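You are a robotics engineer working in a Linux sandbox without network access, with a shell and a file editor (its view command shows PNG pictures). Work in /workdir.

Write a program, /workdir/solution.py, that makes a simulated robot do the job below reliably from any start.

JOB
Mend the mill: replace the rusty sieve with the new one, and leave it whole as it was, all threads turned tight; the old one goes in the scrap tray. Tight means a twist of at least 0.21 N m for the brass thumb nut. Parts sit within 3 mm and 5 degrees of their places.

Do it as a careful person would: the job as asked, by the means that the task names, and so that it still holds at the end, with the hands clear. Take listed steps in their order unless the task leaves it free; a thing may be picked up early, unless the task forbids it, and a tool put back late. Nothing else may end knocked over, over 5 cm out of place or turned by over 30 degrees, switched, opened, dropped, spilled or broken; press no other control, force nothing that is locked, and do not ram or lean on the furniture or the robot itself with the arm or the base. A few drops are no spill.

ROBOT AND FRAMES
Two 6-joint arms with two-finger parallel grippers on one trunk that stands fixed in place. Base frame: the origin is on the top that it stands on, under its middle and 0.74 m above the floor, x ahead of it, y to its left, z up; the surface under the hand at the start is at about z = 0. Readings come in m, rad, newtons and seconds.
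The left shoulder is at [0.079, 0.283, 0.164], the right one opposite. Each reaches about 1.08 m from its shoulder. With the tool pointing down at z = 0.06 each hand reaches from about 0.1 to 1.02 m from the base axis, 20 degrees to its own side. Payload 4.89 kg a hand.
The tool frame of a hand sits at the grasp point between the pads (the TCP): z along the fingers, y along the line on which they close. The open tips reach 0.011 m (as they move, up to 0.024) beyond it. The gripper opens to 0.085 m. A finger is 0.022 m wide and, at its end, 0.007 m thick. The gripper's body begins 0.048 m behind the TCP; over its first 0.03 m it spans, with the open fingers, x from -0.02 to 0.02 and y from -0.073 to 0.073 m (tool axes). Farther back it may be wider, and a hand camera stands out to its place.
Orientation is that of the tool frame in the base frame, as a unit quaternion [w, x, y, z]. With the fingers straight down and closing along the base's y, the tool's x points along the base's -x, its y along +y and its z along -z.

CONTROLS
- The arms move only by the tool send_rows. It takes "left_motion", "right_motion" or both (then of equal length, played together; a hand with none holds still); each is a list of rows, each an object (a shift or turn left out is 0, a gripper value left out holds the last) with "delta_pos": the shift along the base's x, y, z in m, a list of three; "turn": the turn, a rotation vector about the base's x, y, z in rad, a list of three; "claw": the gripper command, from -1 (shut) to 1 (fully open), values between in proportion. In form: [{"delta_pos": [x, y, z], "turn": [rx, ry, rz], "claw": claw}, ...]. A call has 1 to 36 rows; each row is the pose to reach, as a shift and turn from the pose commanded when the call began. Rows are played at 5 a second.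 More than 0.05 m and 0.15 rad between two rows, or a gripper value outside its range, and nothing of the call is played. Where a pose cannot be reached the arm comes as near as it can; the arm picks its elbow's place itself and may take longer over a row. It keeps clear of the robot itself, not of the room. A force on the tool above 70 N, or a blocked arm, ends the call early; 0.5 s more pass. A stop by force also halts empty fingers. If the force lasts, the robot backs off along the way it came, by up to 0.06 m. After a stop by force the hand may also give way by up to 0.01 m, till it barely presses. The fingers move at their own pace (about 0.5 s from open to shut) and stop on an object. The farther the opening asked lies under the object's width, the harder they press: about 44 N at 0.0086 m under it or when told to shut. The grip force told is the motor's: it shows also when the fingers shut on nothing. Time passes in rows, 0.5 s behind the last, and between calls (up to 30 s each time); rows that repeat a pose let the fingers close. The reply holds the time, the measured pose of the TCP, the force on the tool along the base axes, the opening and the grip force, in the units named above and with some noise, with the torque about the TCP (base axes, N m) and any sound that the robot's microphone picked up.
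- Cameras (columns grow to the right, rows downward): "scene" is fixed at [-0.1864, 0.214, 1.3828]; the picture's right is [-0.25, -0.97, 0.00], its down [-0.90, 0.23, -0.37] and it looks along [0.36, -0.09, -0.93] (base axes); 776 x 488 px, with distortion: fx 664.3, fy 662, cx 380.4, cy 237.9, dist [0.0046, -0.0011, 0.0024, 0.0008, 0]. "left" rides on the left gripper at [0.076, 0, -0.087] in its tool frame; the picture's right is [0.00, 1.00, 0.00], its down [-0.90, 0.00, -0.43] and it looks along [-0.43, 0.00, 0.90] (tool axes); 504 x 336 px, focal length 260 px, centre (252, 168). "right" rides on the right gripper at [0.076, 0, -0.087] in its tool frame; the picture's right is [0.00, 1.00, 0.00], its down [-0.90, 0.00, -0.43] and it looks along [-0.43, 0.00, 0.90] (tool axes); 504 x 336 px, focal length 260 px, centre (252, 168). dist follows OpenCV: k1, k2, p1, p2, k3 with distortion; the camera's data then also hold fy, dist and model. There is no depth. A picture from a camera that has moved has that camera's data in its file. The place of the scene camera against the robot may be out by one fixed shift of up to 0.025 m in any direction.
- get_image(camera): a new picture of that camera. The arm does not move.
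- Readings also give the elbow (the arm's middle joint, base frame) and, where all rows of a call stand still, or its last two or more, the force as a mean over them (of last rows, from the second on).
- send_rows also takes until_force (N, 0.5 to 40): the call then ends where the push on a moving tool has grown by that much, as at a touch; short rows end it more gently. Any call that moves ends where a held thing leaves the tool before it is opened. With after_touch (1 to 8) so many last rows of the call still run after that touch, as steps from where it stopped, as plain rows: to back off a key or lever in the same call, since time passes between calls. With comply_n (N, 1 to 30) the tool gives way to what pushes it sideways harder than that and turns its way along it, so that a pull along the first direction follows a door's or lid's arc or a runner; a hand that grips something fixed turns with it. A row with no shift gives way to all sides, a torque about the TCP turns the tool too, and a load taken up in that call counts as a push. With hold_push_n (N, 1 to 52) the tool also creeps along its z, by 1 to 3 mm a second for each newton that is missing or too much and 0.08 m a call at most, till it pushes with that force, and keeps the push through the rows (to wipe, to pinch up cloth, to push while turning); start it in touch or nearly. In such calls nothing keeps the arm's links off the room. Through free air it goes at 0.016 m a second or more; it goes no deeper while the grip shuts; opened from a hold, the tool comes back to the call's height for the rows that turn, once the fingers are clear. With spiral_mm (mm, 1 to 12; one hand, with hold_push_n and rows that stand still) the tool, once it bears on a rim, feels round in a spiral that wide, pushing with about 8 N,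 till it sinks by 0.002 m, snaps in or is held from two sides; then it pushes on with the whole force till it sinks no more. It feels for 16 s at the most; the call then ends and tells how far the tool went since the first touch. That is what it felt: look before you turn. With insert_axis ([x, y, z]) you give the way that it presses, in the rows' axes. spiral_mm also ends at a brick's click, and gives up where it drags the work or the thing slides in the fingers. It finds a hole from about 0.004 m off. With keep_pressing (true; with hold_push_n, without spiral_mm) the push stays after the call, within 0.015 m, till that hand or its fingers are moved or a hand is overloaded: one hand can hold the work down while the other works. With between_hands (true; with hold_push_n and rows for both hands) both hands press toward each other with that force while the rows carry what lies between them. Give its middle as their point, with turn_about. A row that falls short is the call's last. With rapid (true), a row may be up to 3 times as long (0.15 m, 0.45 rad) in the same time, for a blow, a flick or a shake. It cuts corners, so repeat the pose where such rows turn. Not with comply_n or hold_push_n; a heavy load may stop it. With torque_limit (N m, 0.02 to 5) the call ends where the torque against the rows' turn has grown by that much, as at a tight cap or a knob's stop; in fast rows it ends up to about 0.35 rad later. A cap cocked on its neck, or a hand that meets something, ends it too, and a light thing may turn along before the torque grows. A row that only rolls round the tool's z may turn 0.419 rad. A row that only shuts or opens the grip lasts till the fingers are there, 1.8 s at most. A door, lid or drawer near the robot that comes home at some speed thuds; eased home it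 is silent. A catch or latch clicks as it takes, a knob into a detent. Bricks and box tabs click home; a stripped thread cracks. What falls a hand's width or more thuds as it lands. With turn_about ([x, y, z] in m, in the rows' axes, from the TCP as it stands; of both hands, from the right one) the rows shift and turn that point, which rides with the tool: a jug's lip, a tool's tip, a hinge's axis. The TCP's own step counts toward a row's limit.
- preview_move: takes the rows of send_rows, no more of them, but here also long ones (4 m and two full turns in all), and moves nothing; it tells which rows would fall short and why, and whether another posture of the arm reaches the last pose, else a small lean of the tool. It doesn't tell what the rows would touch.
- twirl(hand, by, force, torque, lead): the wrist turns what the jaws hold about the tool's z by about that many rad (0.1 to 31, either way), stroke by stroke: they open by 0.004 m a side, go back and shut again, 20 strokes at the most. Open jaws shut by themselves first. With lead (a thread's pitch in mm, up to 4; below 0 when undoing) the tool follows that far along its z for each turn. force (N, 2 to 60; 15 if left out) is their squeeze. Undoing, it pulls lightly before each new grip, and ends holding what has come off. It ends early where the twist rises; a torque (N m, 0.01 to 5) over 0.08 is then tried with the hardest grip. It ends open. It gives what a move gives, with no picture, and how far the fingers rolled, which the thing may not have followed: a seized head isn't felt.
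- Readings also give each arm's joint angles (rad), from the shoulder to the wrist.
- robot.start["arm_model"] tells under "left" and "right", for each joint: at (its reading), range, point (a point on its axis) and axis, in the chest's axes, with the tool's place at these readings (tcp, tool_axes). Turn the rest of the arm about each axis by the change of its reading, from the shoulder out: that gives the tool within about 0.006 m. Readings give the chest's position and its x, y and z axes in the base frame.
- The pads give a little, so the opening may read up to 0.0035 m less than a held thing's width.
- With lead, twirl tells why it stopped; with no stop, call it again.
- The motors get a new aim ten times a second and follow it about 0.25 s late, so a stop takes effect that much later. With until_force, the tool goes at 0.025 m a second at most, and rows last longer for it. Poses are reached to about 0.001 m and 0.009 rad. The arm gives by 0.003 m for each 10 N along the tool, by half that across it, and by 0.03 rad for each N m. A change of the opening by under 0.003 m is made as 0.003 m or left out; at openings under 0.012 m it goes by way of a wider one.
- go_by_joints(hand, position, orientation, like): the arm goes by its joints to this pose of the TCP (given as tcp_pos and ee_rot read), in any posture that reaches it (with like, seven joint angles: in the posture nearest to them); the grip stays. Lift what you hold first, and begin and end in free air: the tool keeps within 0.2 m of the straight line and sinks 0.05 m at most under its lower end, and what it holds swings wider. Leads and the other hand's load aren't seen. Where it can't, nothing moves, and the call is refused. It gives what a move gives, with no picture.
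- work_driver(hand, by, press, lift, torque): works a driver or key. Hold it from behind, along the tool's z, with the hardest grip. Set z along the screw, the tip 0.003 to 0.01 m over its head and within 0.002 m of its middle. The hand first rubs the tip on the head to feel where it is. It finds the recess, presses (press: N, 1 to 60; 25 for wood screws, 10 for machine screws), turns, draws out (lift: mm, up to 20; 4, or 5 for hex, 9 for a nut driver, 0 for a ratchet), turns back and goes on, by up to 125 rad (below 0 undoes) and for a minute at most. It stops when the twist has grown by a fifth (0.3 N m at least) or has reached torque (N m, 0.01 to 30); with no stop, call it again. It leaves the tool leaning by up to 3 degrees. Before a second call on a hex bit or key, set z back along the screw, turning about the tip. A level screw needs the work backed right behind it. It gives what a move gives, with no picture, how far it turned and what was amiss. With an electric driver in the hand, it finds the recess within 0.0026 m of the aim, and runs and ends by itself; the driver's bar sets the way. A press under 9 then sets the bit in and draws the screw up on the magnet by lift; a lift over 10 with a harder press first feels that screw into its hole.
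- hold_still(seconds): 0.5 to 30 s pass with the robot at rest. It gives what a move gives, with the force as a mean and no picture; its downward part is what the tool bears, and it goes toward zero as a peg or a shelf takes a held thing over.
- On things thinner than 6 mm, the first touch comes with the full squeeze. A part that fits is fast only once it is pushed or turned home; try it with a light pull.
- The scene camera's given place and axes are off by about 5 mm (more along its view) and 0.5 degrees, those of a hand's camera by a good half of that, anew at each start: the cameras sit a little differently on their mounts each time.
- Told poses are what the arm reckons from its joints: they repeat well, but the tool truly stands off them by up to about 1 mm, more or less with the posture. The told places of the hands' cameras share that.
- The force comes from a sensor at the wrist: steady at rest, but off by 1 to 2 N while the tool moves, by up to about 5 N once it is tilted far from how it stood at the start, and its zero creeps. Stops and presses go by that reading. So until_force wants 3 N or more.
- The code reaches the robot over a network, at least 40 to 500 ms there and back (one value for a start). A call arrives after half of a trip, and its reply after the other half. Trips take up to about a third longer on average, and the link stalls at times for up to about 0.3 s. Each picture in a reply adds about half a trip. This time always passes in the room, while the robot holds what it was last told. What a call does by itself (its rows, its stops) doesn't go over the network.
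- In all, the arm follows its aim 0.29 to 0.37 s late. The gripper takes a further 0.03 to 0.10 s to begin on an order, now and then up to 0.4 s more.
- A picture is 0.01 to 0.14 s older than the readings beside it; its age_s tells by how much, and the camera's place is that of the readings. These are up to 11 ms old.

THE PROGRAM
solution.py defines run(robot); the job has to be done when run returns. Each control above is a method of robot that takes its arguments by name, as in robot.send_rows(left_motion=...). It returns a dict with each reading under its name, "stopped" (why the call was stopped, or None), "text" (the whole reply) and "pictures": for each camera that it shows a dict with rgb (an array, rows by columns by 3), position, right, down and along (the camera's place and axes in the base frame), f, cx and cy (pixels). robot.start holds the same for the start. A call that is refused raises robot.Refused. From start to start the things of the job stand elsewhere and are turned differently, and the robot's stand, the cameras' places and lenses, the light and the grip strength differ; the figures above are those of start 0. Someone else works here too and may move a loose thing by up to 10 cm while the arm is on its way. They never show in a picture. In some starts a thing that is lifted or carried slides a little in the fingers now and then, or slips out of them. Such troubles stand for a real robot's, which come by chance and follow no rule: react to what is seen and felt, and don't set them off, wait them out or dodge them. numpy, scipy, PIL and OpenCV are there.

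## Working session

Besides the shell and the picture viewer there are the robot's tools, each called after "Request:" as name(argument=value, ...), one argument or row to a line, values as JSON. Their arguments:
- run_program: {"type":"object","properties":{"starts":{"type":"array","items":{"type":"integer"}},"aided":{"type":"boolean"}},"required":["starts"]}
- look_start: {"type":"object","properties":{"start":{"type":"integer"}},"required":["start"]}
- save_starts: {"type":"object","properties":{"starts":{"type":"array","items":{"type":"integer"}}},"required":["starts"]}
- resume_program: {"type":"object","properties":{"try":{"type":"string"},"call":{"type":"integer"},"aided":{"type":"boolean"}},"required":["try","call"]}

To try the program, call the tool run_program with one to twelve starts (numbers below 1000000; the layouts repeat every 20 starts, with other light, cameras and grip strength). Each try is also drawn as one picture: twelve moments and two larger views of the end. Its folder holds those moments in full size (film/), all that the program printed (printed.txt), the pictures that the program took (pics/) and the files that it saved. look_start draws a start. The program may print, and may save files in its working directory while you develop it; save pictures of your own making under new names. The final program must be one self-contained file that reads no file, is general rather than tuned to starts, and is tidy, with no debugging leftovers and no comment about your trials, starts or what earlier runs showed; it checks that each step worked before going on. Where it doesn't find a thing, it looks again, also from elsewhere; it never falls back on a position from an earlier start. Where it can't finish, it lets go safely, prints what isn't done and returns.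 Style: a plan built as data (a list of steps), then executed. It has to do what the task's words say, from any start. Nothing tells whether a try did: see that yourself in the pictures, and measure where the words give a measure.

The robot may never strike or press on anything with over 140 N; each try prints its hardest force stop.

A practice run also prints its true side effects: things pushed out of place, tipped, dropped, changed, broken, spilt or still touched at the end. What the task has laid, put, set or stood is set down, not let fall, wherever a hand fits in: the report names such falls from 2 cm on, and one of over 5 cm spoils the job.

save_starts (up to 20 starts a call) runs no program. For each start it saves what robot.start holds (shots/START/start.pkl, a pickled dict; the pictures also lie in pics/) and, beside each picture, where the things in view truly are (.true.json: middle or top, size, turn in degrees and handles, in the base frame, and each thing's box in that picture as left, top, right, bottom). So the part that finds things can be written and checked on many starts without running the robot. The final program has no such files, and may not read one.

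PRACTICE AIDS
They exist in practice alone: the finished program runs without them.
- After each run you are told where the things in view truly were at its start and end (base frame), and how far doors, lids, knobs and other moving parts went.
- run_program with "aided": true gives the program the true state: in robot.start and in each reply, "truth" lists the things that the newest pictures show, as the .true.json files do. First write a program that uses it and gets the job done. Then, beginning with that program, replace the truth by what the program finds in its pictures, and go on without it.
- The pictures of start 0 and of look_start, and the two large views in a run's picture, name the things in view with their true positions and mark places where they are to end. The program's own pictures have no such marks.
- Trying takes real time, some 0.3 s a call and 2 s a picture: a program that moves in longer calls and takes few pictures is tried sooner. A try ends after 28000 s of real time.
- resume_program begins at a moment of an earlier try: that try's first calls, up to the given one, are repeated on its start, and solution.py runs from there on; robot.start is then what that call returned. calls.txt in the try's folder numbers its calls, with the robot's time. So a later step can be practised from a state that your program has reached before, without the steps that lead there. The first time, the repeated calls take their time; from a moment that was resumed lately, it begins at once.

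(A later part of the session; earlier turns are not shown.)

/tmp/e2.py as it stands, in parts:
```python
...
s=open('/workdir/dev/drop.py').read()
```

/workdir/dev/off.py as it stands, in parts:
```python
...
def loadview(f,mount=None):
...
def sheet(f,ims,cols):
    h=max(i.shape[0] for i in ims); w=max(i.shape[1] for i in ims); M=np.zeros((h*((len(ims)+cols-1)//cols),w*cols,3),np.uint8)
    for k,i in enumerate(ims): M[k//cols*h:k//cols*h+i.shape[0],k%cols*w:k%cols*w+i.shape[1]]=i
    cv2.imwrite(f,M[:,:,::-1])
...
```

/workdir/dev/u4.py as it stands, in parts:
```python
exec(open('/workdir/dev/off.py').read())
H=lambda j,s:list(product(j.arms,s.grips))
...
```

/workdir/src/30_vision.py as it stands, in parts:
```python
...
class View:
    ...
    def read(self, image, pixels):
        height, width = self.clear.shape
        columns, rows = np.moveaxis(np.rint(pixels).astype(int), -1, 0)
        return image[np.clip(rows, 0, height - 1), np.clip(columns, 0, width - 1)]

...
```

Request:
run_program(
  starts=[32,33,34,35,36,37,38,39,40,41,42,43],
  aided=true,
)

```text
start 32: the program ran to its end; ended at 947 s after 487 calls; force stops 1, the hardest at 85 N; side effects: vm disc old was dropped, not set down; picture: runs/019_start32/film.png
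truly, at the start (base frame, m): vegetable mill bowl middle [0.311, 0.025, 0.085], turned -92.0 degrees; new sieve middle [0.249, 0.194, 0.024], turned -92.0 degrees; mill crank middle [0.286, -0.015, 0.114], turned -92.0 degrees; brass thumb nut middle [0.286, 0.002, 0.146], turned -92.0 degrees; rusty sieve middle [0.286, 0.002, 0.06], turned -92.0 degrees; scrap top [0.252, -0.221, 0.016], turned -92.0 degrees; cheese mill presser middle [0.875, -0.35, 0.352], slid to -0.0 (shut 0.0, open 0.038); leaflet middle [0.662, 0.007, 0.133], turned -89.0 degrees; cheese mill lid middle [0.896, -0.35, 0.383], turned to -0.0 degrees (shut 0.0, open 100.0); cheese mill middle [0.885, -0.338, 0.245], turned 90.0 degrees
truly, at the end (base frame, m): vegetable mill bowl middle [0.42, -0.128, 0.088], turned -79.0 degrees; new sieve middle [0.249, 0.194, 0.024], turned -92.0 degrees; mill crank middle [0.406, -0.285, 0.072], turned -111.0 degrees; rusty sieve middle [0.281, -0.172, 0.041], turned -83.0 degrees; scrap top [0.252, -0.221, 0.016], turned -92.0 degrees; scrap tray middle [0.252, -0.221, 0.021], turned -92.0 degrees
truly, parts that move: cheese mill presser slides from 0 (shut) to 38 (open) mm: -0 at the start, -0 to -0 on the way, -0 at the end; cheese mill lid turns from 0 (shut) to 100 (open) degrees: -0 at the start, -0 to -0 on the way, -0 at the end; spinner crank turns from 0 (shut) to 360 (open) degrees: -0 at the start, -0 to -0 on the way, -0 at the end; spinner lid turns from 0 (shut) to 95 (open) degrees: -0 at the start, -0 to -0 on the way, -0 at the end; spinner basket turns from 0 (shut) to 360 (open) degrees: -0 at the start, -0 to -0 on the way, -0 at the end
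unscrew the thumb nut: the thumb nut slipped out of the fingers
lay the crank aside: the crank slipped out of the fingers
put the rusty sieve in the scrap tray: the rusty sieve slipped out of the fingers
put the rusty sieve in the scrap tray: the right hand was held up on its way
put the rusty sieve in the scrap tray: the right hand was held up on its way
put the rusty sieve in the scrap tray: the right hand was held up on its way
put the rusty sieve in the scrap tray: the right hand was held up on its way
put the rusty sieve in the scrap tray: the right hand was held up on its way
put the rusty sieve in the scrap tray: the right hand was held up on its way
put the rusty sieve in the scrap tray: the right hand was held up on its way
Not done: put the rusty sieve in the scrap tray; seat the new sieve; put the crank back; put the thumb nut on the post; screw the thumb nut tight; inspect the mill; take the hands away

start 33: the program ran to its end; ended at 750 s after 358 calls; force stops 0; side effects: none; picture: runs/019_start33/film.png
truly, at the start (base frame, m): vegetable mill bowl middle [0.259, 0.049, 0.085], turned -90.0 degrees; new sieve middle [0.19, 0.215, 0.024], turned -90.0 degrees; mill crank middle [0.235, 0.008, 0.114], turned -90.0 degrees; brass thumb nut middle [0.235, 0.025, 0.146], turned -90.0 degrees; rusty sieve middle [0.235, 0.025, 0.06], turned -90.0 degrees; scrap top [0.21, -0.2, 0.016], turned -90.0 degrees; cheese mill crank middle [0.842, -0.245, 0.28], turned to -0.0 degrees (shut 0.0, open 360.0); cheese mill middle [0.835, -0.238, 0.245], turned 90.0 degrees; leaflet middle [0.594, 0.086, 0.133], turned -87.0 degrees; nutcracker lever middle [0.807, -0.415, 0.286], turned to 0.0 degrees (shut 0.0, open 77.0); cheese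 dish middle [0.835, -0.15, 0.14], turned 90.0 degrees; spinner lid middle [0.897, 0.06, 0.243], turned to -0.0 degrees (shut 0.0, open 95.0)
truly, at the end (base frame, m): vegetable mill bowl middle [0.257, 0.052, 0.085], turned -91.0 degrees; new sieve middle [0.232, 0.028, 0.06], turned -91.0 degrees; mill crank middle [0.233, 0.012, 0.114], turned -89.0 degrees; brass thumb nut middle [0.233, 0.028, 0.146], turned -2.0 degrees; rusty sieve middle [0.213, -0.201, 0.028], turned -83.0 degrees; scrap top [0.21, -0.2, 0.016], turned -90.0 degrees; nutcracker lever middle [0.807, -0.415, 0.286], turned to 0.0 degrees (shut 0.0, open 77.0); citrus press lever middle [0.823, -0.58, 0.451], turned to 0.0 degrees (shut 0.0, open 79.0)
truly, parts that move: cheese mill crank turns from 0 (shut) to 360 (open) degrees: -0 at the start, -0 to -0 on the way, -0 at the end; nutcracker lever turns from 0 (shut) to 77 (open) degrees: 0 at the start, 0 to 0 on the way, 0 at the end; spinner lid turns from 0 (shut) to 95 (open) degrees: -0 at the start, -0 to -0 on the way, -0 at the end; citrus press lever turns from 0 (shut) to 79 (open) degrees: 0 at the start, 0 to 0 on the way, 0 at the end
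lay the crank aside: the crank slipped out of the fingers
The mill is mended.

start 34: the program ran to its end; ended at 1418 s after 1296 calls; force stops 0; side effects: vm disc old was dropped, not set down; picture: runs/019_start34/film.png
truly, at the start (base frame, m): vegetable mill bowl middle [0.265, 0.062, 0.085], turned -92.0 degrees; new sieve middle [0.202, 0.231, 0.024], turned -92.0 degrees; mill crank middle [0.24, 0.022, 0.114], turned -92.0 degrees; brass thumb nut middle [0.24, 0.039, 0.146], turned -92.0 degrees; rusty sieve middle [0.24, 0.039, 0.06], turned -92.0 degrees; leaflet middle [0.601, -0.006, 0.133], turned -90.0 degrees; mill board middle [0.3, 0.037, 0.006], turned -92.0 degrees; cheese mill middle [0.835, -0.288, 0.245], turned 90.0 degrees
truly, at the end (base frame, m): vegetable mill bowl middle [0.265, 0.064, 0.085], turned -93.0 degrees; new sieve middle [0.202, 0.231, 0.024], turned -92.0 degrees; mill crank middle [0.383, -0.216, 0.072], turned 178.0 degrees; brass thumb nut middle [0.36, -0.138, 0.021], turned 17.0 degrees; rusty sieve middle [0.248, -0.184, 0.028], turned 126.0 degrees; nutcracker lever middle [0.807, -0.465, 0.286], turned to 0.0 degrees (shut 0.0, open 77.0)
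truly, parts that move: nutcracker lever turns from 0 (shut) to 77 (open) degrees: 0 at the start, 0 to 0 on the way, 0 at the end
lay the crank aside: the crank slipped out of the fingers
put the rusty sieve in the scrap tray: the rusty sieve slipped out of the fingers
put the rusty sieve in the scrap tray: there is no room to move the rusty sieve
put the rusty sieve in the scrap tray: there is no room to move the rusty sieve
put the rusty sieve in the scrap tray: there is no room to move the rusty sieve
put the rusty sieve in the scrap tray: there is no room to move the rusty sieve
put the rusty sieve in the scrap tray: there is no room to move the rusty sieve
put the rusty sieve in the scrap tray: there is no room to move the rusty sieve
put the rusty sieve in the scrap tray: there is no room to move the rusty sieve
Not done: put the rusty sieve in the scrap tray; seat the new sieve; put the crank back; put the thumb nut on the post; screw the thumb nut tight; inspect the mill; take the hands away

start 35: the program ran to its end; ended at 2814 s after 1191 calls; force stops 0; side effects: none; picture: runs/019_start35/film.png
truly, at the start (base frame, m): vegetable mill bowl middle [0.317, 0.049, 0.085], turned -88.0 degrees; new sieve middle [0.242, 0.213, 0.024], turned -88.0 degrees; mill crank middle [0.295, 0.008, 0.114], turned -88.0 degrees; brass thumb nut middle [0.294, 0.025, 0.146], turned -88.0 degrees; rusty sieve middle [0.294, 0.025, 0.06], turned -88.0 degrees; leaflet middle [0.657, 0.017, 0.133], turned -88.0 degrees; cheese mill middle [0.885, -0.338, 0.245], turned 90.0 degrees; scrap tray middle [0.278, -0.201, 0.021], turned -88.0 degrees; cheese dish middle [0.885, -0.25, 0.14], turned 90.0 degrees
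truly, at the end (base frame, m): vegetable mill bowl middle [0.316, 0.046, 0.085], turned -86.0 degrees; new sieve middle [0.294, 0.02, 0.06], turned -20.0 degrees; mill crank middle [0.296, 0.004, 0.114], turned -83.0 degrees; brass thumb nut middle [0.294, 0.021, 0.147], turned -51.0 degrees; rusty sieve middle [0.28, -0.203, 0.028], turned -84.0 degrees; scrap tray middle [0.278, -0.201, 0.021], turned -88.0 degrees
unscrew the thumb nut: the thumb nut slipped out of the fingers
seat the new sieve: the new sieve slipped out of the fingers
put the thumb nut on the post: the thumb nut is not where it was expected
screw the thumb nut tight: the fingers did not get the thumb nut
screw the thumb nut tight: the fingers did not get the thumb nut
screw the thumb nut tight: the fingers did not get the thumb nut
screw the thumb nut tight: the fingers did not get the thumb nut
screw the thumb nut tight: the fingers did not get the thumb nut
screw the thumb nut tight: the fingers did not get the thumb nut
screw the thumb nut tight: the fingers did not get the thumb nut
screw the thumb nut tight: the fingers did not get the thumb nut
Not done: screw the thumb nut tight; inspect the mill; take the hands away

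start 36: the program ran to its end; ended at 1787 s after 837 calls; force stops 0; side effects: none; picture: runs/019_start36/film.png
truly, at the start (base frame, m): vegetable mill bowl middle [0.262, 0.041, 0.085], turned -87.0 degrees; new sieve middle [0.185, 0.203, 0.024], turned -87.0 degrees; mill crank middle [0.241, -0.001, 0.114], turned -87.0 degrees; brass thumb nut middle [0.24, 0.016, 0.146], turned -87.0 degrees; rusty sieve middle [0.24, 0.016, 0.06], turned -87.0 degrees; scrap top [0.226, -0.21, 0.016], turned -87.0 degrees; leaflet middle [0.605, 0.03, 0.133], turned -90.0 degrees; spinner crank middle [0.895, 0.058, 0.282], turned to -0.0 degrees (shut 0.0, open 360.0); mill board middle [0.3, 0.019, 0.006], turned -87.0 degrees; cheese mill middle [0.835, -0.288, 0.245], turned 90.0 degrees
truly, at the end (base frame, m): vegetable mill bowl middle [0.264, 0.04, 0.085], turned -86.0 degrees; new sieve middle [0.242, 0.015, 0.06], turned -86.0 degrees; mill crank middle [0.243, -0.002, 0.114], turned -86.0 degrees; brass thumb nut middle [0.242, 0.014, 0.146], turned 4.0 degrees; rusty sieve middle [0.229, -0.21, 0.028], turned -57.0 degrees; scrap top [0.226, -0.21, 0.016], turned -87.0 degrees; nutcracker lever middle [0.807, -0.465, 0.286], turned to 0.0 degrees (shut 0.0, open 77.0); scrap tray middle [0.226, -0.21, 0.021], turned -87.0 degrees; cheese mill middle [0.835, -0.288, 0.245], turned 90.0 degrees
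truly, parts that move: spinner crank turns from 0 (shut) to 360 (open) degrees: -0 at the start, -0 to -0 on the way, -0 at the end; nutcracker lever turns from 0 (shut) to 77 (open) degrees: 0 at the start, 0 to 0 on the way, 0 at the end
unscrew the thumb nut: the thumb nut slipped out of the fingers
unscrew the thumb nut: the thumb nut was not found
unscrew the thumb nut: the thumb nut was not found
put the crank back: the crank is not where it was expected
put the crank back: the crank slipped out of the fingers
The mill is mended.

start 37: the program ran to its end; ended at 577 s after 292 calls; force stops 0; side effects: none; picture: runs/019_start37/film.png
truly, at the start (base frame, m): vegetable mill bowl middle [0.259, 0.054, 0.085], turned -90.0 degrees; new sieve middle [0.19, 0.22, 0.024], turned -90.0 degrees; mill crank middle [0.235, 0.013, 0.114], turned -90.0 degrees; brass thumb nut middle [0.235, 0.03, 0.146], turned -90.0 degrees; rusty sieve middle [0.235, 0.03, 0.06], turned -90.0 degrees; cheese mill presser middle [0.825, -0.3, 0.352], slid to -0.0 (shut 0.0, open 0.038); cheese mill middle [0.835, -0.288, 0.245], turned 90.0 degrees; cheese mill lid middle [0.846, -0.3, 0.383], turned to -0.0 degrees (shut 0.0, open 100.0); leaflet middle [0.582, 0.012, 0.133], turned -89.0 degrees; cheese dish middle [0.835, -0.2, 0.14], turned 90.0 degrees; nutcracker lever middle [0.807, -0.465, 0.286], turned to 0.0 degrees (shut 0.0, open 77.0); spinner lid middle [0.897, 0.01, 0.243], turned to -0.0 degrees (shut 0.0, open 95.0); salad spinner middle [0.887, 0.01, 0.174], turned 90.0 degrees; spinner crank middle [0.895, 0.058, 0.282], turned to -0.0 degrees (shut 0.0, open 360.0); spinner basket middle [0.895, 0.01, 0.164], turned to -0.0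 degrees (shut 0.0, open 360.0); mill board middle [0.295, 0.03, 0.006], turned -90.0 degrees
truly, at the end (base frame, m): vegetable mill bowl middle [0.26, 0.053, 0.085], turned -89.0 degrees; new sieve middle [0.19, 0.22, 0.024], turned -90.0 degrees; mill crank middle [0.27, -0.173, 0.065], turned -44.0 degrees; brass thumb nut middle [0.275, -0.099, 0.028], turned -20.0 degrees; rusty sieve middle [0.236, 0.029, 0.06], turned -90.0 degrees; nutcracker lever middle [0.807, -0.465, 0.286], turned to 0.0 degrees (shut 0.0, open 77.0); cheese mill presser middle [0.825, -0.3, 0.352], slid to -0.0 (shut 0.0, open 0.038); cheese mill lid middle [0.846, -0.3, 0.383], turned to -0.0 degrees (shut 0.0, open 100.0); cheese mill middle [0.835, -0.288, 0.245], turned 90.0 degrees
truly, parts that move: cheese mill presser slides from 0 (shut) to 38 (open) mm: -0 at the start, -0 to -0 on the way, -0 at the end; cheese mill lid turns from 0 (shut) to 100 (open) degrees: -0 at the start, -0 to -0 on the way, -0 at the end; nutcracker lever turns from 0 (shut) to 77 (open) degrees: 0 at the start, 0 to 0 on the way, 0 at the end; spinner lid turns from 0 (shut) to 95 (open) degrees: -0 at the start, -0 to -0 on the way, -0 at the end; spinner crank turns from 0 (shut) to 360 (open) degrees: -0 at the start, -0 to -0 on the way, -0 at the end; spinner basket turns from 0 (shut) to 360 (open) degrees: -0 at the start, -0 to -0 on the way, -0 at the end
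unscrew the thumb nut: the thumb nut slipped out of the fingers
lay the thumb nut aside: there is no way for the crank
lay the thumb nut aside: there is no room to move the thumb nut
lay the thumb nut aside: there is no room to move the thumb nut
lay the thumb nut aside: there is no room to move the thumb nut
lay the thumb nut aside: there is no room to move the thumb nut
lay the thumb nut aside: there is no room to move the thumb nut
lay the thumb nut aside: there is no room to move the thumb nut
lay the thumb nut aside: there is no room to move the thumb nut
Not done: lay the thumb nut aside; lay the crank aside; put the rusty sieve in the scrap tray; seat the new sieve; put the crank back; put the thumb nut on the post; screw the thumb nut tight; inspect the mill; take the hands away

start 38: the program ran to its end; ended at 801 s after 392 calls; force stops 0; side effects: none; picture: runs/019_start38/film.png
truly, at the start (base frame, m): vegetable mill bowl middle [0.309, 0.036, 0.085], turned -88.0 degrees; new sieve middle [0.235, 0.2, 0.024], turned -88.0 degrees; mill crank middle [0.286, -0.005, 0.114], turned -88.0 degrees; brass thumb nut middle [0.286, 0.012, 0.146], turned -88.0 degrees; rusty sieve middle [0.286, 0.012, 0.06], turned -88.0 degrees; scrap top [0.268, -0.214, 0.016], turned -88.0 degrees; leaflet middle [0.645, -0.037, 0.133], turned -90.0 degrees; cheese mill middle [0.885, -0.338, 0.245], turned 90.0 degrees; cheese dish middle [0.885, -0.25, 0.14], turned 90.0 degrees; spinner lid middle [0.947, -0.04, 0.243], turned to -0.0 degrees (shut 0.0, open 95.0); spinner crank middle [0.945, 0.007, 0.282], turned to -0.0 degrees (shut 0.0, open 360.0)
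truly, at the end (base frame, m): vegetable mill bowl middle [0.309, 0.036, 0.085], turned -87.0 degrees; new sieve middle [0.287, 0.01, 0.06], turned -88.0 degrees; mill crank middle [0.287, -0.006, 0.114], turned -88.0 degrees; brass thumb nut middle [0.286, 0.01, 0.146], turned 11.0 degrees; rusty sieve middle [0.269, -0.216, 0.028], turned -84.0 degrees; scrap top [0.268, -0.214, 0.016], turned -88.0 degrees; scrap tray middle [0.268, -0.214, 0.021], turned -88.0 degrees
truly, parts that move: spinner lid turns from 0 (shut) to 95 (open) degrees: -0 at the start, -0 to -0 on the way, -0 at the end; spinner crank turns from 0 (shut) to 360 (open) degrees: -0 at the start, -0 to -0 on the way, -0 at the end; spinner basket turns from 0 (shut) to 360 (open) degrees: -0 at the start, -0 to -0 on the way, -0 at the end
lay the crank aside: the crank slipped out of the fingers
put the thumb nut on the post: the thumb nut is not where it was expected
The mill is mended.

start 39: the program ran to its end; ended at 539 s after 256 calls; force stops 0; side effects: none; picture: runs/019_start39/film.png
truly, at the start (base frame, m): vegetable mill bowl middle [0.26, 0.049, 0.085], turned -91.0 degrees; new sieve middle [0.193, 0.216, 0.024], turned -91.0 degrees; mill crank middle [0.236, 0.008, 0.114], turned -91.0 degrees; brass thumb nut middle [0.236, 0.025, 0.146], turned -91.0 degrees; rusty sieve middle [0.236, 0.025, 0.06], turned -91.0 degrees; scrap top [0.209, -0.199, 0.016], turned -91.0 degrees; leaflet middle [0.593, -0.018, 0.133], turned -92.0 degrees; cheese mill middle [0.835, -0.288, 0.245], turned 90.0 degrees; cheese dish middle [0.835, -0.2, 0.14], turned 90.0 degrees; nutcracker lever middle [0.807, -0.465, 0.286], turned to 0.0 degrees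 (shut 0.0, open 77.0); spinner lid middle [0.897, 0.01, 0.243], turned to -0.0 degrees (shut 0.0, open 95.0); mill board middle [0.296, 0.025, 0.006], turned -91.0 degrees
truly, at the end (base frame, m): vegetable mill bowl middle [0.261, 0.05, 0.085], turned -91.0 degrees; new sieve middle [0.065, 0.218, 0.015], turned -157.0 degrees; mill crank middle [0.39, -0.243, 0.072], turned -118.0 degrees; brass thumb nut middle [0.359, -0.151, 0.021], turned 31.0 degrees; rusty sieve middle [0.212, -0.2, 0.028], turned -84.0 degrees; scrap top [0.209, -0.199, 0.016], turned -91.0 degrees; nutcracker lever middle [0.807, -0.465, 0.286], turned to 0.0 degrees (shut 0.0, open 77.0); cheese mill middle [0.835, -0.288, 0.245], turned 90.0 degrees
truly, parts that move: nutcracker lever turns from 0 (shut) to 77 (open) degrees: 0 at the start, 0 to 0 on the way, 0 at the end; spinner lid turns from 0 (shut) to 95 (open) degrees: -0 at the start, -0 to -0 on the way, -0 at the end
seat the new sieve: the new sieve slipped out of the fingers
seat the new sieve: there is no room to move the new sieve
seat the new sieve: there is no room to move the new sieve
seat the new sieve: there is no room to move the new sieve
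seat the new sieve: there is no room to move the new sieve
seat the new sieve: there is no room to move the new sieve
seat the new sieve: there is no room to move the new sieve
seat the new sieve: there is no room to move the new sieve
Not done: seat the new sieve; put the crank back; put the thumb nut on the post; screw the thumb nut tight; inspect the mill; take the hands away

start 40: the program ran to its end; ended at 1361 s after 613 calls; force stops 0; side effects: none; picture: runs/019_start40/film.png
truly, at the start (base frame, m): vegetable mill bowl middle [0.265, 0.042, 0.085], turned -87.0 degrees; new sieve middle [0.188, 0.205, 0.024], turned -87.0 degrees; mill crank middle [0.243, 0.0, 0.114], turned -87.0 degrees; brass thumb nut middle [0.242, 0.017, 0.146], turned -87.0 degrees; rusty sieve middle [0.242, 0.017, 0.06], turned -87.0 degrees; scrap top [0.227, -0.208, 0.016], turned -87.0 degrees; cheese mill middle [0.835, -0.288, 0.245], turned 90.0 degrees; cheese dish middle [0.835, -0.2, 0.14], turned 90.0 degrees; leaflet middle [0.609, 0.018, 0.133], turned -89.0 degrees; spinner lid middle [0.897, 0.01, 0.243], turned to -0.0 degrees (shut 0.0, open 95.0)
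truly, at the end (base frame, m): vegetable mill bowl middle [0.261, 0.041, 0.085], turned -87.0 degrees; new sieve middle [0.238, 0.016, 0.06], turned -87.0 degrees; mill crank middle [0.239, 0.0, 0.114], turned -87.0 degrees; brass thumb nut middle [0.238, 0.016, 0.146], turned -9.0 degrees; rusty sieve middle [0.229, -0.211, 0.028], turned -97.0 degrees; scrap top [0.227, -0.209, 0.016], turned -87.0 degrees; nutcracker lever middle [0.807, -0.465, 0.286], turned to 0.0 degrees (shut 0.0, open 77.0); scrap tray middle [0.227, -0.209, 0.021], turned -87.0 degrees; cheese mill middle [0.835, -0.288, 0.245], turned 90.0 degrees
truly, parts that move: spinner lid turns from 0 (shut) to 95 (open) degrees: -0 at the start, -0 to -0 on the way, -0 at the end; spinner basket turns from 0 (shut) to 360 (open) degrees: -0 at the start, -0 to -0 on the way, -0 at the end; nutcracker lever turns from 0 (shut) to 77 (open) degrees: 0 at the start, 0 to 0 on the way, 0 at the end
lay the crank aside: the crank slipped out of the fingers
put the rusty sieve in the scrap tray: the rusty sieve slipped out of the fingers
put the thumb nut on the post: the thumb nut slipped out of the fingers
The mill is mended.

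start 41: the program ran to its end; ended at 1048 s after 2928 calls; force stops 0; side effects: none; picture: runs/019_start41/film.png
truly, at the start (base frame, m): vegetable mill bowl middle [0.259, 0.058, 0.085], turned -90.0 degrees; new sieve middle [0.19, 0.224, 0.024], turned -90.0 degrees; mill crank middle [0.235, 0.017, 0.114], turned -90.0 degrees; brass thumb nut middle [0.235, 0.034, 0.146], turned -90.0 degrees; rusty sieve middle [0.235, 0.034, 0.06], turned -90.0 degrees; scrap top [0.21, -0.191, 0.016], turned -90.0 degrees; leaflet middle [0.601, 0.077, 0.133], turned -92.0 degrees; mill board middle [0.295, 0.034, 0.006], turned -90.0 degrees
truly, at the end (base frame, m): vegetable mill bowl middle [0.26, 0.057, 0.085], turned -90.0 degrees; new sieve middle [0.176, 0.22, 0.027], turned 84.0 degrees; mill crank middle [0.384, -0.204, 0.072], turned -117.0 degrees; brass thumb nut middle [0.353, -0.089, 0.021], turned 32.0 degrees; rusty sieve middle [0.21, -0.193, 0.028], turned -82.0 degrees; scrap top [0.21, -0.191, 0.016], turned -90.0 degrees; nutcracker lever middle [0.807, -0.465, 0.286], turned to 0.0 degrees (shut 0.0, open 77.0); cheese mill lid middle [0.846, -0.3, 0.383], turned to -0.0 degrees (shut 0.0, open 100.0); cheese mill crank middle [0.842, -0.295, 0.28], turned to -0.0 degrees (shut 0.0, open 360.0); cheese mill middle [0.835, -0.288, 0.245], turned 90.0 degrees
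truly, parts that move: cheese mill lid turns from 0 (shut) to 100 (open) degrees: -0 at the start, -0 to -0 on the way, -0 at the end; cheese mill crank turns from 0 (shut) to 360 (open) degrees: -0 at the start, -0 to -0 on the way, -0 at the end; nutcracker lever turns from 0 (shut) to 77 (open) degrees: 0 at the start, 0 to 0 on the way, 0 at the end
seat the new sieve: the new sieve slipped out of the fingers
seat the new sieve: there is no room to move the new sieve
seat the new sieve: there is no room to move the new sieve
seat the new sieve: there is no room to move the new sieve
seat the new sieve: there is no room to move the new sieve
seat the new sieve: there is no room to move the new sieve
seat the new sieve: the new sieve is not where it was expected
seat the new sieve: the fingers did not get to the new sieve
Not done: seat the new sieve; put the crank back; put the thumb nut on the post; screw the thumb nut tight; inspect the mill; take the hands away

start 42: the program ran to its end; ended at 967 s after 456 calls; force stops 0; side effects: cheese mill tipped; cheese mill was pushed out of place; salad spinner was pushed out of place; cheese dish was pushed out of place; nutcracker lever was changed; picture: runs/019_start42/film.png
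truly, at the start (base frame, m): vegetable mill bowl middle [0.317, 0.02, 0.085], turned -88.0 degrees; new sieve middle [0.242, 0.183, 0.024], turned -88.0 degrees; mill crank middle [0.294, -0.022, 0.114], turned -88.0 degrees; brass thumb nut middle [0.294, -0.005, 0.146], turned -88.0 degrees; rusty sieve middle [0.294, -0.005, 0.06], turned -88.0 degrees; scrap top [0.277, -0.231, 0.016], turned -88.0 degrees; leaflet middle [0.655, -0.02, 0.133], turned -90.0 degrees; cheese mill middle [0.885, -0.338, 0.245], turned 90.0 degrees; scrap tray middle [0.277, -0.231, 0.021], turned -88.0 degrees; cheese dish middle [0.885, -0.25, 0.14], turned 90.0 degrees
truly, at the end (base frame, m): vegetable mill bowl middle [0.387, 0.01, 0.079], turned -105.0 degrees; new sieve middle [0.241, 0.183, 0.024], turned -88.0 degrees; mill crank middle [0.469, -0.241, 0.034], turned 172.0 degrees; brass thumb nut middle [0.381, -0.02, 0.036], turned -99.0 degrees; scrap top [0.277, -0.231, 0.016], turned -88.0 degrees; scrap tray middle [0.277, -0.231, 0.021], turned -88.0 degrees
truly, parts that move: spinner crank turns from 0 (shut) to 360 (open) degrees: -0 at the start, -0.7 to -0 on the way, -0.7 at the end; spinner lid turns from 0 (shut) to 95 (open) degrees: -0 at the start, -0 to -0 on the way, -0 at the end; spinner basket turns from 0 (shut) to 360 (open) degrees: -0 at the start, -2.9 to -0 on the way, -2.9 at the end; nutcracker lever turns from 0 (shut) to 77 (open) degrees: 0 at the start, 0 to 20.5 on the way, 20.5 at the end; cheese mill crank turns from 0 (shut) to 360 (open) degrees: -0.3 at the start, -0.4 to -0.3 on the way, -0.4 at the end
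unscrew the thumb nut: the thumb nut slipped out of the fingers
lay the thumb nut aside: the right hand was held up on its way
lay the thumb nut aside: the right hand was held up on its way
lay the thumb nut aside: the right hand was held up on its way
lay the thumb nut aside: the right hand was held up on its way
lay the thumb nut aside: the left hand was held up on its way
lay the thumb nut aside: the right hand was held up on its way
lay the thumb nut aside: the left hand was held up on its way
lay the thumb nut aside: the right hand was held up on its way
Not done: lay the thumb nut aside; lay the crank aside; put the rusty sieve in the scrap tray; seat the new sieve; put the crank back; put the thumb nut on the post; screw the thumb nut tight; inspect the mill; take the hands away

start 43: the program ran to its end; ended at 2400 s after 959 calls; force stops 0; side effects: none; picture: runs/019_start43/film.png
truly, at the start (base frame, m): vegetable mill bowl middle [0.266, 0.085, 0.085], turned -91.0 degrees; new sieve middle [0.199, 0.252, 0.024], turned -91.0 degrees; mill crank middle [0.242, 0.045, 0.114], turned -91.0 degrees; brass thumb nut middle [0.242, 0.062, 0.146], turned -91.0 degrees; rusty sieve middle [0.242, 0.062, 0.06], turned -91.0 degrees; leaflet middle [0.599, 0.015, 0.133], turned -89.0 degrees; cheese mill presser middle [0.825, -0.3, 0.352], slid to -0.0 (shut 0.0, open 0.038); cheese mill lid middle [0.846, -0.3, 0.383], turned to -0.0 degrees (shut 0.0, open 100.0); mill board middle [0.302, 0.061, 0.006], turned -91.0 degrees; scrap tray middle [0.214, -0.163, 0.021], turned -91.0 degrees; cheese mill middle [0.835, -0.288, 0.245], turned 90.0 degrees
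truly, at the end (base frame, m): vegetable mill bowl middle [0.266, 0.085, 0.085], turned -91.0 degrees; mill crank middle [0.242, 0.045, 0.114], turned -89.0 degrees; brass thumb nut middle [0.241, 0.061, 0.146], turned -89.0 degrees; rusty sieve middle [0.216, -0.166, 0.028], turned -84.0 degrees; nutcracker lever middle [0.807, -0.465, 0.286], turned to 0.0 degrees (shut 0.0, open 77.0); cheese mill presser middle [0.825, -0.3, 0.352], slid to -0.0 (shut 0.0, open 0.038); cheese mill lid middle [0.846, -0.3, 0.383], turned to -0.0 degrees (shut 0.0, open 100.0); cheese mill crank middle [0.842, -0.295, 0.28], turned to -0.0 degrees (shut 0.0, open 360.0); cheese mill middle [0.835, -0.288, 0.245], turned 90.0 degrees
truly, parts that move: cheese mill presser slides from 0 (shut) to 38 (open) mm: -0 at the start, -0 to -0 on the way, -0 at the end; cheese mill lid turns from 0 (shut) to 100 (open) degrees: -0 at the start, -0 to -0 on the way, -0 at the end; nutcracker lever turns from 0 (shut) to 77 (open) degrees: 0 at the start, 0 to 0 on the way, 0 at the end; cheese mill crank turns from 0 (shut) to 360 (open) degrees: -0 at the start, -0 to -0 on the way, -0 at the end
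lay the crank aside: the crank slipped out of the fingers
put the rusty sieve in the scrap tray: the rusty sieve slipped out of the fingers
put the thumb nut on the post: the thumb nut slipped out of the fingers
put the thumb nut on the post: the left hand was held up on its way
screw the thumb nut tight: the fingers did not get the thumb nut
screw the thumb nut tight: the thumb nut slipped out of the fingers
screw the thumb nut tight: the thumb nut slipped out of the fingers
screw the thumb nut tight: the thumb nut slipped out of the fingers
The mill is mended.
```

```bash
cd /workdir; show(){ awk -v p="$2" 'index($0,p){c++} c>='${4:-1}'{print; if(++n>='$3')exit}' runs/019_start$1/log.txt | grep -v " picture " | cut -c1-${5:-175}; }; show 42 "DROP (" 130 | grep -v "preview" | tail -n +1 | head -95
```

```text
* DROP ('thumb nut', 'off') at r=0.083 cpu=5
#93 [202] r [354.8 -64.2 194.5] yaw=138/0 w=39.9 F=[-0.4, 0.3, -0.7] Mz=0.01   
* !!!!! unscrew the thumb nut: the thumb nut slipped out of the fingers cpu=5
#94 [204] r [354.8 -64.2 194.5] yaw=138/0 w=50.1 F=[-0.3, 0.8, -0.7] Mz=0.01   
#95 [206] r [354.5 -64.  233.8] yaw=138/0 w=50.1 F=[0.0, -0.2, -0.7] Mz=-0.03   
#96 [211] r [329.6   0.9 368.9] yaw=-0/25 w=84.9 F=[-0.8, -1.0, 0.6] Mz=-0.08   
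* mill mill p=[294.7  -7.6   0. ] yaw=0.0 tilt=0.0 merit=0.89 ERR=[ 0.2 -1.7  0. ] trueyaw=-87.0 truetilt=0 cpu=5
#99 [214] r [385.4 -63.7 275.9] yaw=-0/25 w=84.9 F=[-1.3, -1.2, 0.0] Mz=-0.07   
#102 [220] r [366.8 -26.1 274.3] yaw=-105/0 w=84.9 F=[0.1, -0.2, -0.3] Mz=0.0   
#105 [225] r [316.8 -74.  274.3] yaw=15/0 w=84.9 F=[0.4, 0.3, -0.3] Mz=-0.01   
#108 [230] r [383.1 -93.2 274.4] yaw=135/0 w=84.9 F=[-0.4, 0.7, -0.7] Mz=0.01   
* hunt far thumb nut p=[309.6 -44.7  50.1] yaw=-46.3 tilt=4.6 merit=0.83 ERR=[-0.  -1.3 -4.4] trueyaw=60.0 truetilt=179 cpu=10
#111 [241] r [341.2 -43.9 214.5] yaw=-0/25 w=84.9 F=[0.0, -0.3, 0.2] Mz=-0.04   
#112 [244] r [341.3 -44.8 158.9] yaw=0/25 w=84.9 F=[0.3, -1.0, 0.6] Mz=-0.06 {'until_force': 6}  
#115 [247] r [341.4 -44.5 214.6] yaw=0/25 w=84.9 F=[-0.5, -1.0, 0.1] Mz=-0.09   
#116 [252] r [318.3 -19.5 215.2] yaw=-105/0 w=84.9 F=[0.0, 0.3, -0.4] Mz=-0.02   
#117 [254] r [318.7 -19.3 189. ] yaw=-105/0 w=84.9 F=[0.1, 0.3, -0.4] Mz=-0.01 {'until_force': 6}  
#120 [256] r [318.5 -19.4 215.1] yaw=-105/0 w=84.9 F=[0.1, 0.6, -1.0] Mz=0.0   
#121 [261] r [271.5 -55.1 216.3] yaw=15/0 w=84.9 F=[0.7, 0.8, -0.6] Mz=-0.02   
#124 [266] r [338.6 -74.9 216.6] yaw=135/0 w=84.9 F=[0.4, 0.0, -0.5] Mz=-0.02   
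* hunt near thumb nut p=[309.7 -45.3  51. ] yaw=144.9 tilt=3.9 merit=0.77 ERR=[ 0.1 -1.7 -3.5] trueyaw=60.0 truetilt=179 cpu=29
* ===== lay the thumb nut aside cpu=29
* choose right margin 0.005 thick 0.02 cost 0.30 take 92/30 leave 67/33 exits 1 crank p=[ 459.3 -219.1   61.1] yaw=-134.2 tilt=60.0 merit=0.00 cpu=29
#128 [288] r [293.6  19.5 215.1] yaw=92/30 w=38.1 F=[0.6, -0.3, 0.8] Mz=-0.05   
* confirm crank p=[294.8  -6.6  54. ] yaw=-84.5 tilt=0.0 merit=0.79 ERR=[ 1.5 -0.5 -0. ] trueyaw=-85.0 truetilt=1 cpu=29
#130 [290] r [292.7  19.7 214.9] yaw=95/30 w=38.1 F=[0.8, -0.3, 1.4] Mz=-0.06   
#131 [294] r [292.7  19.6 149.2] yaw=95/30 w=38.1 F=[0.6, 0.8, 1.2] Mz=-0.03 {'until_force': 6}  
* confirm crank p=[294.6  -7.5  54. ] yaw=-84.4 tilt=0.0 merit=0.78 ERR=[ 1.3 -1.4 -0. ] trueyaw=-85.0 truetilt=1 cpu=29
#133 [296] r [292.5  18.8 148.4] yaw=95/30 w=38.1 F=[0.4, 0.5, 1.3] Mz=-0.03   
#134 [299] r [293.9  -1.7 114.3] yaw=95/30 w=38.1 F=[0.2, 0.6, 0.9] Mz=0.0 {'until_force': 5}  
#135 [300] r [294.   -1.7 114.4] yaw=95/30 w=20.1 F=[-0.1, 1.1, 0.4] Mz=0.02   
* confirm crank p=[294.5  -8.   54. ] yaw=-84.5 tilt=0.0 merit=0.89 ERR=[ 0.1 -1.9 -0. ] trueyaw=-84.0 truetilt=1 cpu=29
#137 [307] r [294.3  -1.2 226.4] yaw=95/30 w=20.1 F=[0.4, 0.7, -1.2] Mz=-0.04 {'until_force': 5}  
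#138 [310] r [ 466.8 -184.5  226.1] yaw=62/30 w=20.1 F=[0.1, 1.1, -0.1] Mz=0.02   
#139 [316] r [ 467.  -184.2  110. ] yaw=62/29 w=19.5 F=[-0.2, 0.3, 2.0] Mz=0.02 {'until_force': 5} stopped in row 14 (right hand): the force on the tool change 
* !!!!! lay the thumb nut aside: the right hand was held up on its way cpu=29
* choose right margin 0.005 thick 0.02 cost 0.30 take 62/29 leave 62/30 exits 1 crank p=[ 416.  -163.8   12. ] yaw=-118.0 tilt=0.0 merit=0.00 cpu=29
#141 [318] r [ 466.6 -184.1  111.1] yaw=62/29 w=19.5 F=[0.1, 0.8, 0.2] Mz=0.02 {'until_force': 5}  
#142 [320] r [ 419.3 -158.8  110.8] yaw=62/30 w=20.1 F=[2.2, -1.7, 0.1] Mz=-0.1   
#143 [321] r [ 419.2 -158.7  110.2] yaw=62/30 w=20.1 F=[1.1, -2.3, 8.1] Mz=-0.07   
#144 [322] r [ 419.1 -158.6  110.2] yaw=62/30 w=20.1 F=[0.7, -0.3, 2.5] Mz=-0.05 {'until_force': 4} stopped in row 2 (right hand): the force on the tool changed 
#145 [324] r [ 419.  -158.6  110.2] yaw=62/30 w=19.5 F=[1.1, -0.7, 1.9] Mz=-0.07 {'until_force': 3.5} stopped in row 2 (right hand): the force on the tool changed 
#146 [325] r [ 419.  -158.6  110.1] yaw=62/30 w=38.1 F=[0.5, -0.6, 1.6] Mz=-0.06   
#147 [327] r [ 427.6 -141.   144.5] yaw=62/30 w=38.1 F=[0.0, 0.4, 0.5] Mz=0.0   
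* confirm crank p=[ 418.6 -162.6   12. ] yaw=-94.6 tilt=0.0 merit=0.35 ERR=[-59.8  59.4  38. ] trueyaw=170.0 truetilt=116 cpu=29
#149 [329] r [ 427.9 -140.1  144.4] yaw=62/30 w=45.9 F=[0.3, 0.2, 0.4] Mz=-0.03   
#150 [332] r [ 437.3 -123.4  179.2] yaw=62/30 w=45.9 F=[-0.1, -0.3, 0.6] Mz=-0.02 {'until_force': 8}  
#151 [334] r [ 437.1 -123.5  214.7] yaw=62/30 w=45.9 F=[0.1, 0.6, 1.3] Mz=0.0   
#152 [337] r [328.1   0.9 369.4] yaw=0/25 w=85.2 F=[-0.6, -0.5, -0.4] Mz=-0.06   
* mill mill p=[ 439.1 -173.8    0. ] yaw=0.0 tilt=0.0 merit=0.28 ERR=[  80.1 -167.1    0. ] trueyaw=-105.0 truetilt=68 cpu=30
#154 [340] r [ 377.9 -249.4  368.6] yaw=0/25 w=85.2 F=[0.2, 0.4, 0.8] Mz=0.03   
* mill mill p=[ 295.7 -217.1    0. ] yaw=0.0 tilt=0.0 merit=0.32 ERR=[ -63.2 -210.4    0. ] trueyaw=-105.0 truetilt=68 cpu=30
#156 [343] r [ 419.5 -419.9  359.7] yaw=0/0 w=85.2 F=[0.9, 0.8, -1.2] Mz=-0.01   
#157 [345] l [377.9 250.  368.9] yaw=1/25 w=85.2 F=[0.1, 2.1, 1.6] Mz=0.15   
* mill mill p=[315.3  26.3   0. ] yaw=0.0 tilt=0.0 merit=0.34 ERR=[-43.7  33.1   0. ] trueyaw=-105.0 truetilt=68 cpu=30
#159 [348] l [419.2 420.1 360.1] yaw=0/0 w=85.2 F=[0.7, 0.9, 0.5] Mz=-0.01   
#160 [352] r [578.4   2.1 369. ] yaw=0/25 w=85.2 F=[-0.2, -0.8, 0.2] Mz=-0.06   
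* mill mill p=[ 691.6 -165.4    0. ] yaw=0.0 tilt=0.0 merit=0.46 ERR=[ 332.6 -158.6    0. ] trueyaw=-105.0 truetilt=68 cpu=30
* handle 0.20 mill p=[ 691.6 -165.4    0. ] yaw=47.1 tilt=0.0 merit=0.00 ERR=[ 332.6 -158.6    0. ] trueyaw=-105.0 truetilt=68 cpu=30
#163 [355] r [ 485.3 -242.7  275.4] yaw=0/25 w=85.2 F=[-0.7, -0.5, 1.0] Mz=-0.05   
#166 [361] r [ 467.2 -205.1  273.5] yaw=-105/0 w=85.2 F=[-0.1, 0.5, -0.1] Mz=-0.02   
#169 [366] r [ 417.4 -252.6  274.1] yaw=15/0 w=85.2 F=[0.3, 0.6, -0.3] Mz=-0.01   
#172 [371] r [ 483.5 -271.9  274. ] yaw=135/0 w=85.2 F=[0.4, 1.0, -0.8] Mz=0.0   
* hunt far thumb nut p=[ 590.  -157.1   50.6] yaw=123.0 tilt=34.0 merit=0.47 ERR=[ 204.1 -139.9   21.7] trueyaw=-99.0 truetilt=13 cpu=35
#175 [381] r [ 559.2 -165.6  214.8] yaw=15/0 w=85.2 F=[-0.3, 0.0, -0.2] Mz=-0.01   
#176 [384] r [ 558.7 -165.6  187.9] yaw=15/0 w=85.2 F=[0.0, 0.0, -0.3] Mz=0.0 {'until_force': 6}  
#179 [386] r [ 559.  -165.5  215.2] yaw=15/0 w=85.2 F=[-0.5, 0.7, -0.7] Mz=-0.02   
#180 [388] r [ 536.1 -187.8  214.4] yaw=30/25 w=85.2 F=[0.6, 0.6, -1.7] Mz=-0.02   
#181 [392] r [ 536.1 -187.7  145. ] yaw=30/25 w=85.2 F=[-0.3, 0.0, -2.0] Mz=-0.01 {'until_force': 6}  
#184 [395] r [ 536.  -187.9  214.7] yaw=30/25 w=85.2 F=[0.6, 1.0, -2.3] Mz=-0.04   
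#185 [398] r [ 537.2 -130.2  214.7] yaw=-30/25 w=85.2 F=[0.7, 0.8, -0.8] Mz=-0.07   
#186 [402] r [ 537.3 -130.2  145.2] yaw=-30/25 w=85.2 F=[0.5, 1.8, -0.6] Mz=-0.1 {'until_force': 6}  
#189 [405] r [ 537.1 -130.4  215. ] yaw=-30/25 w=85.2 F=[0.1, 1.6, -1.3] Mz=-0.11   
#190 [407] r [534.9 -69.4 214.4] yaw=-60/25 w=85.2 F=[0.7, 1.2, 0.2] Mz=-0.07   
#191 [409] r [535.4 -69.9 183.3] yaw=-60/25 w=85.2 F=[0.9, 1.2, 0.9] Mz=-0.08 {'until_force': 6}  
* hunt near thumb nut p=[ 591.  -156.6   49. ] yaw=140.8 tilt=35.8 merit=0.37 ERR=[ 204.8 -139.3   19.9] trueyaw=-99.0 truetilt=13 cpu=53
#194 [429] r [535.3 -69.9 215.3] yaw=-60/25 w=85.2 F=[0.8, 1.1, 0.2] Mz=-0.09   
#195 [433] r [ 721.6 -164.4  276.2] yaw=0/25 w=85.2 F=[-2.8, -1.4, 2.4] Mz=0.01   
#198 [439] r [ 706.1 -114.7  301.1] yaw=-105/0 w=85.2 F=[0.6, -0.3, -0.8] Mz=-0.02   
#201 [444] r [ 640.2 -177.7  300.7] yaw=15/0 w=85.2 F=[0.1, 0.7, -0.4] Mz=0.0   
#204 [449] r [ 719.4 -193.9  275.6] yaw=135/0 w=86.1 F=[1.4, -0.2, 4.0] Mz=-0.1   
* hunt far thumb nut p=[ 770.3 -332.6  151. ] yaw=121.1 tilt=46.9 merit=0.50 ERR=[ 394.5 -312.6  120.8] trueyaw=-99.0 truetilt=13 cpu=59
#207 [461] r [ 811.1 -328.5  219.7] yaw=-0/23 w=85.2 F=[-7.8, 8.0, 7.2] Mz=0.28   
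#208 [462] r [ 811.4 -325.4  218.1] yaw=0/22 w=85.2 F=[-5.7, 6.0, 2.9] Mz=0.2 {'until_force': 6} stopped in row 2 (right hand): the force on the tool changed 
* !!!!! lay the thumb nut aside: the right hand was held up on its way cpu=59
#209 [467] r [327.4  -1.4 367.3] yaw=0/26 w=85.2 F=[0.1, -0.4, 0.5] Mz=-0.03   
* mill mill p=[ 439.1 -174.2    0. ] yaw=0.0 tilt=0.0 merit=0.31 ERR=[  80.1 -167.5    0. ] trueyaw=-105.0 truetilt=68 cpu=59
#211 [470] r [ 377.3 -251.3  367.9] yaw=0/26 w=85.2 F=[-0.3, 0.2, 0.7] Mz=0.02   
* mill mill p=[ 296.3 -216.8    0. ] yaw=0.0 tilt=0.0 merit=0.31 ERR=[ -62.7 -210.1    0. ] trueyaw=-105.0 truetilt=68 cpu=59
#213 [473] r [ 418.9 -421.9  358.9] yaw=0/2 w=85.2 F=[0.2, 0.9, 0.0] Mz=-0.01   
#214 [475] l [377.9 249.7 368.7] yaw=0/25 w=85.2 F=[-0.1, 1.8, 2.0] Mz=0.12   
* mill mill p=[315.1  25.3   0. ] yaw=0.0 tilt=0.0 merit=0.32 ERR=[-43.8  32.1   0. ] trueyaw=-105.0 truetilt=68 cpu=59
#216 [478] l [418.5 419.9 359.8] yaw=1/0 w=85.2 F=[0.4, -0.1, 0.2] Mz=0.0   
#217 [482] r [577.4  -1.2 367.4] yaw=0/26 w=85.2 F=[-0.6, -0.8, 0.1] Mz=-0.06   
* mill mill p=[697.7 136.8   0. ] yaw=0.0 tilt=0.0 merit=0.49 ERR=[338.8 143.6   0. ] trueyaw=-105.0 truetilt=68 cpu=60
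```

```bash
cd /workdir && cat > /tmp/v7.py <<'E'
exec(open('/workdir/dev/off.py').read())
R='/workdir/runs/019_start'+sys.argv[1]
L=open(R+'/log.txt').read().split('\n'); ims=[]
for n in sys.argv[2:]:
    l=[l for l in L if l.startswith(f'#{n} picture')][0]; v=loadview(f'{R}/{l.split()[-1]}.pkl'); im=v.rgb.copy(); cv2.putText(im,n,(5,20),0,.7,(0,255,0),2); ims.append(im)
sheet('/tmp/s.png',ims,3)
E
cp /tmp/v7.py dev/pics.py; python3 dev/pics.py 42 123 129 132 136 148 153; grep -n "vegetable" -r runs/019_start42/*.txt | head -2 | cut -c1-200
```

```text
Traceback (most recent call last):
  File "/workdir/dev/pics.py", line 5, in <module>
    l=[l for l in L if l.startswith(f'#{n} picture')][0]; v=loadview(f'{R}/{l.split()[-1]}.pkl'); im=v.rgb.copy(); cv2.putText(im,n,(5,20),0,.7,(0,255,0),2); ims.append(im)
      ~~~~~~~~~~~~~~~~~~~~~~~~~~~~~~~~~~~~~~~~~~~~~~~^^^
IndexError: list index out of range
```

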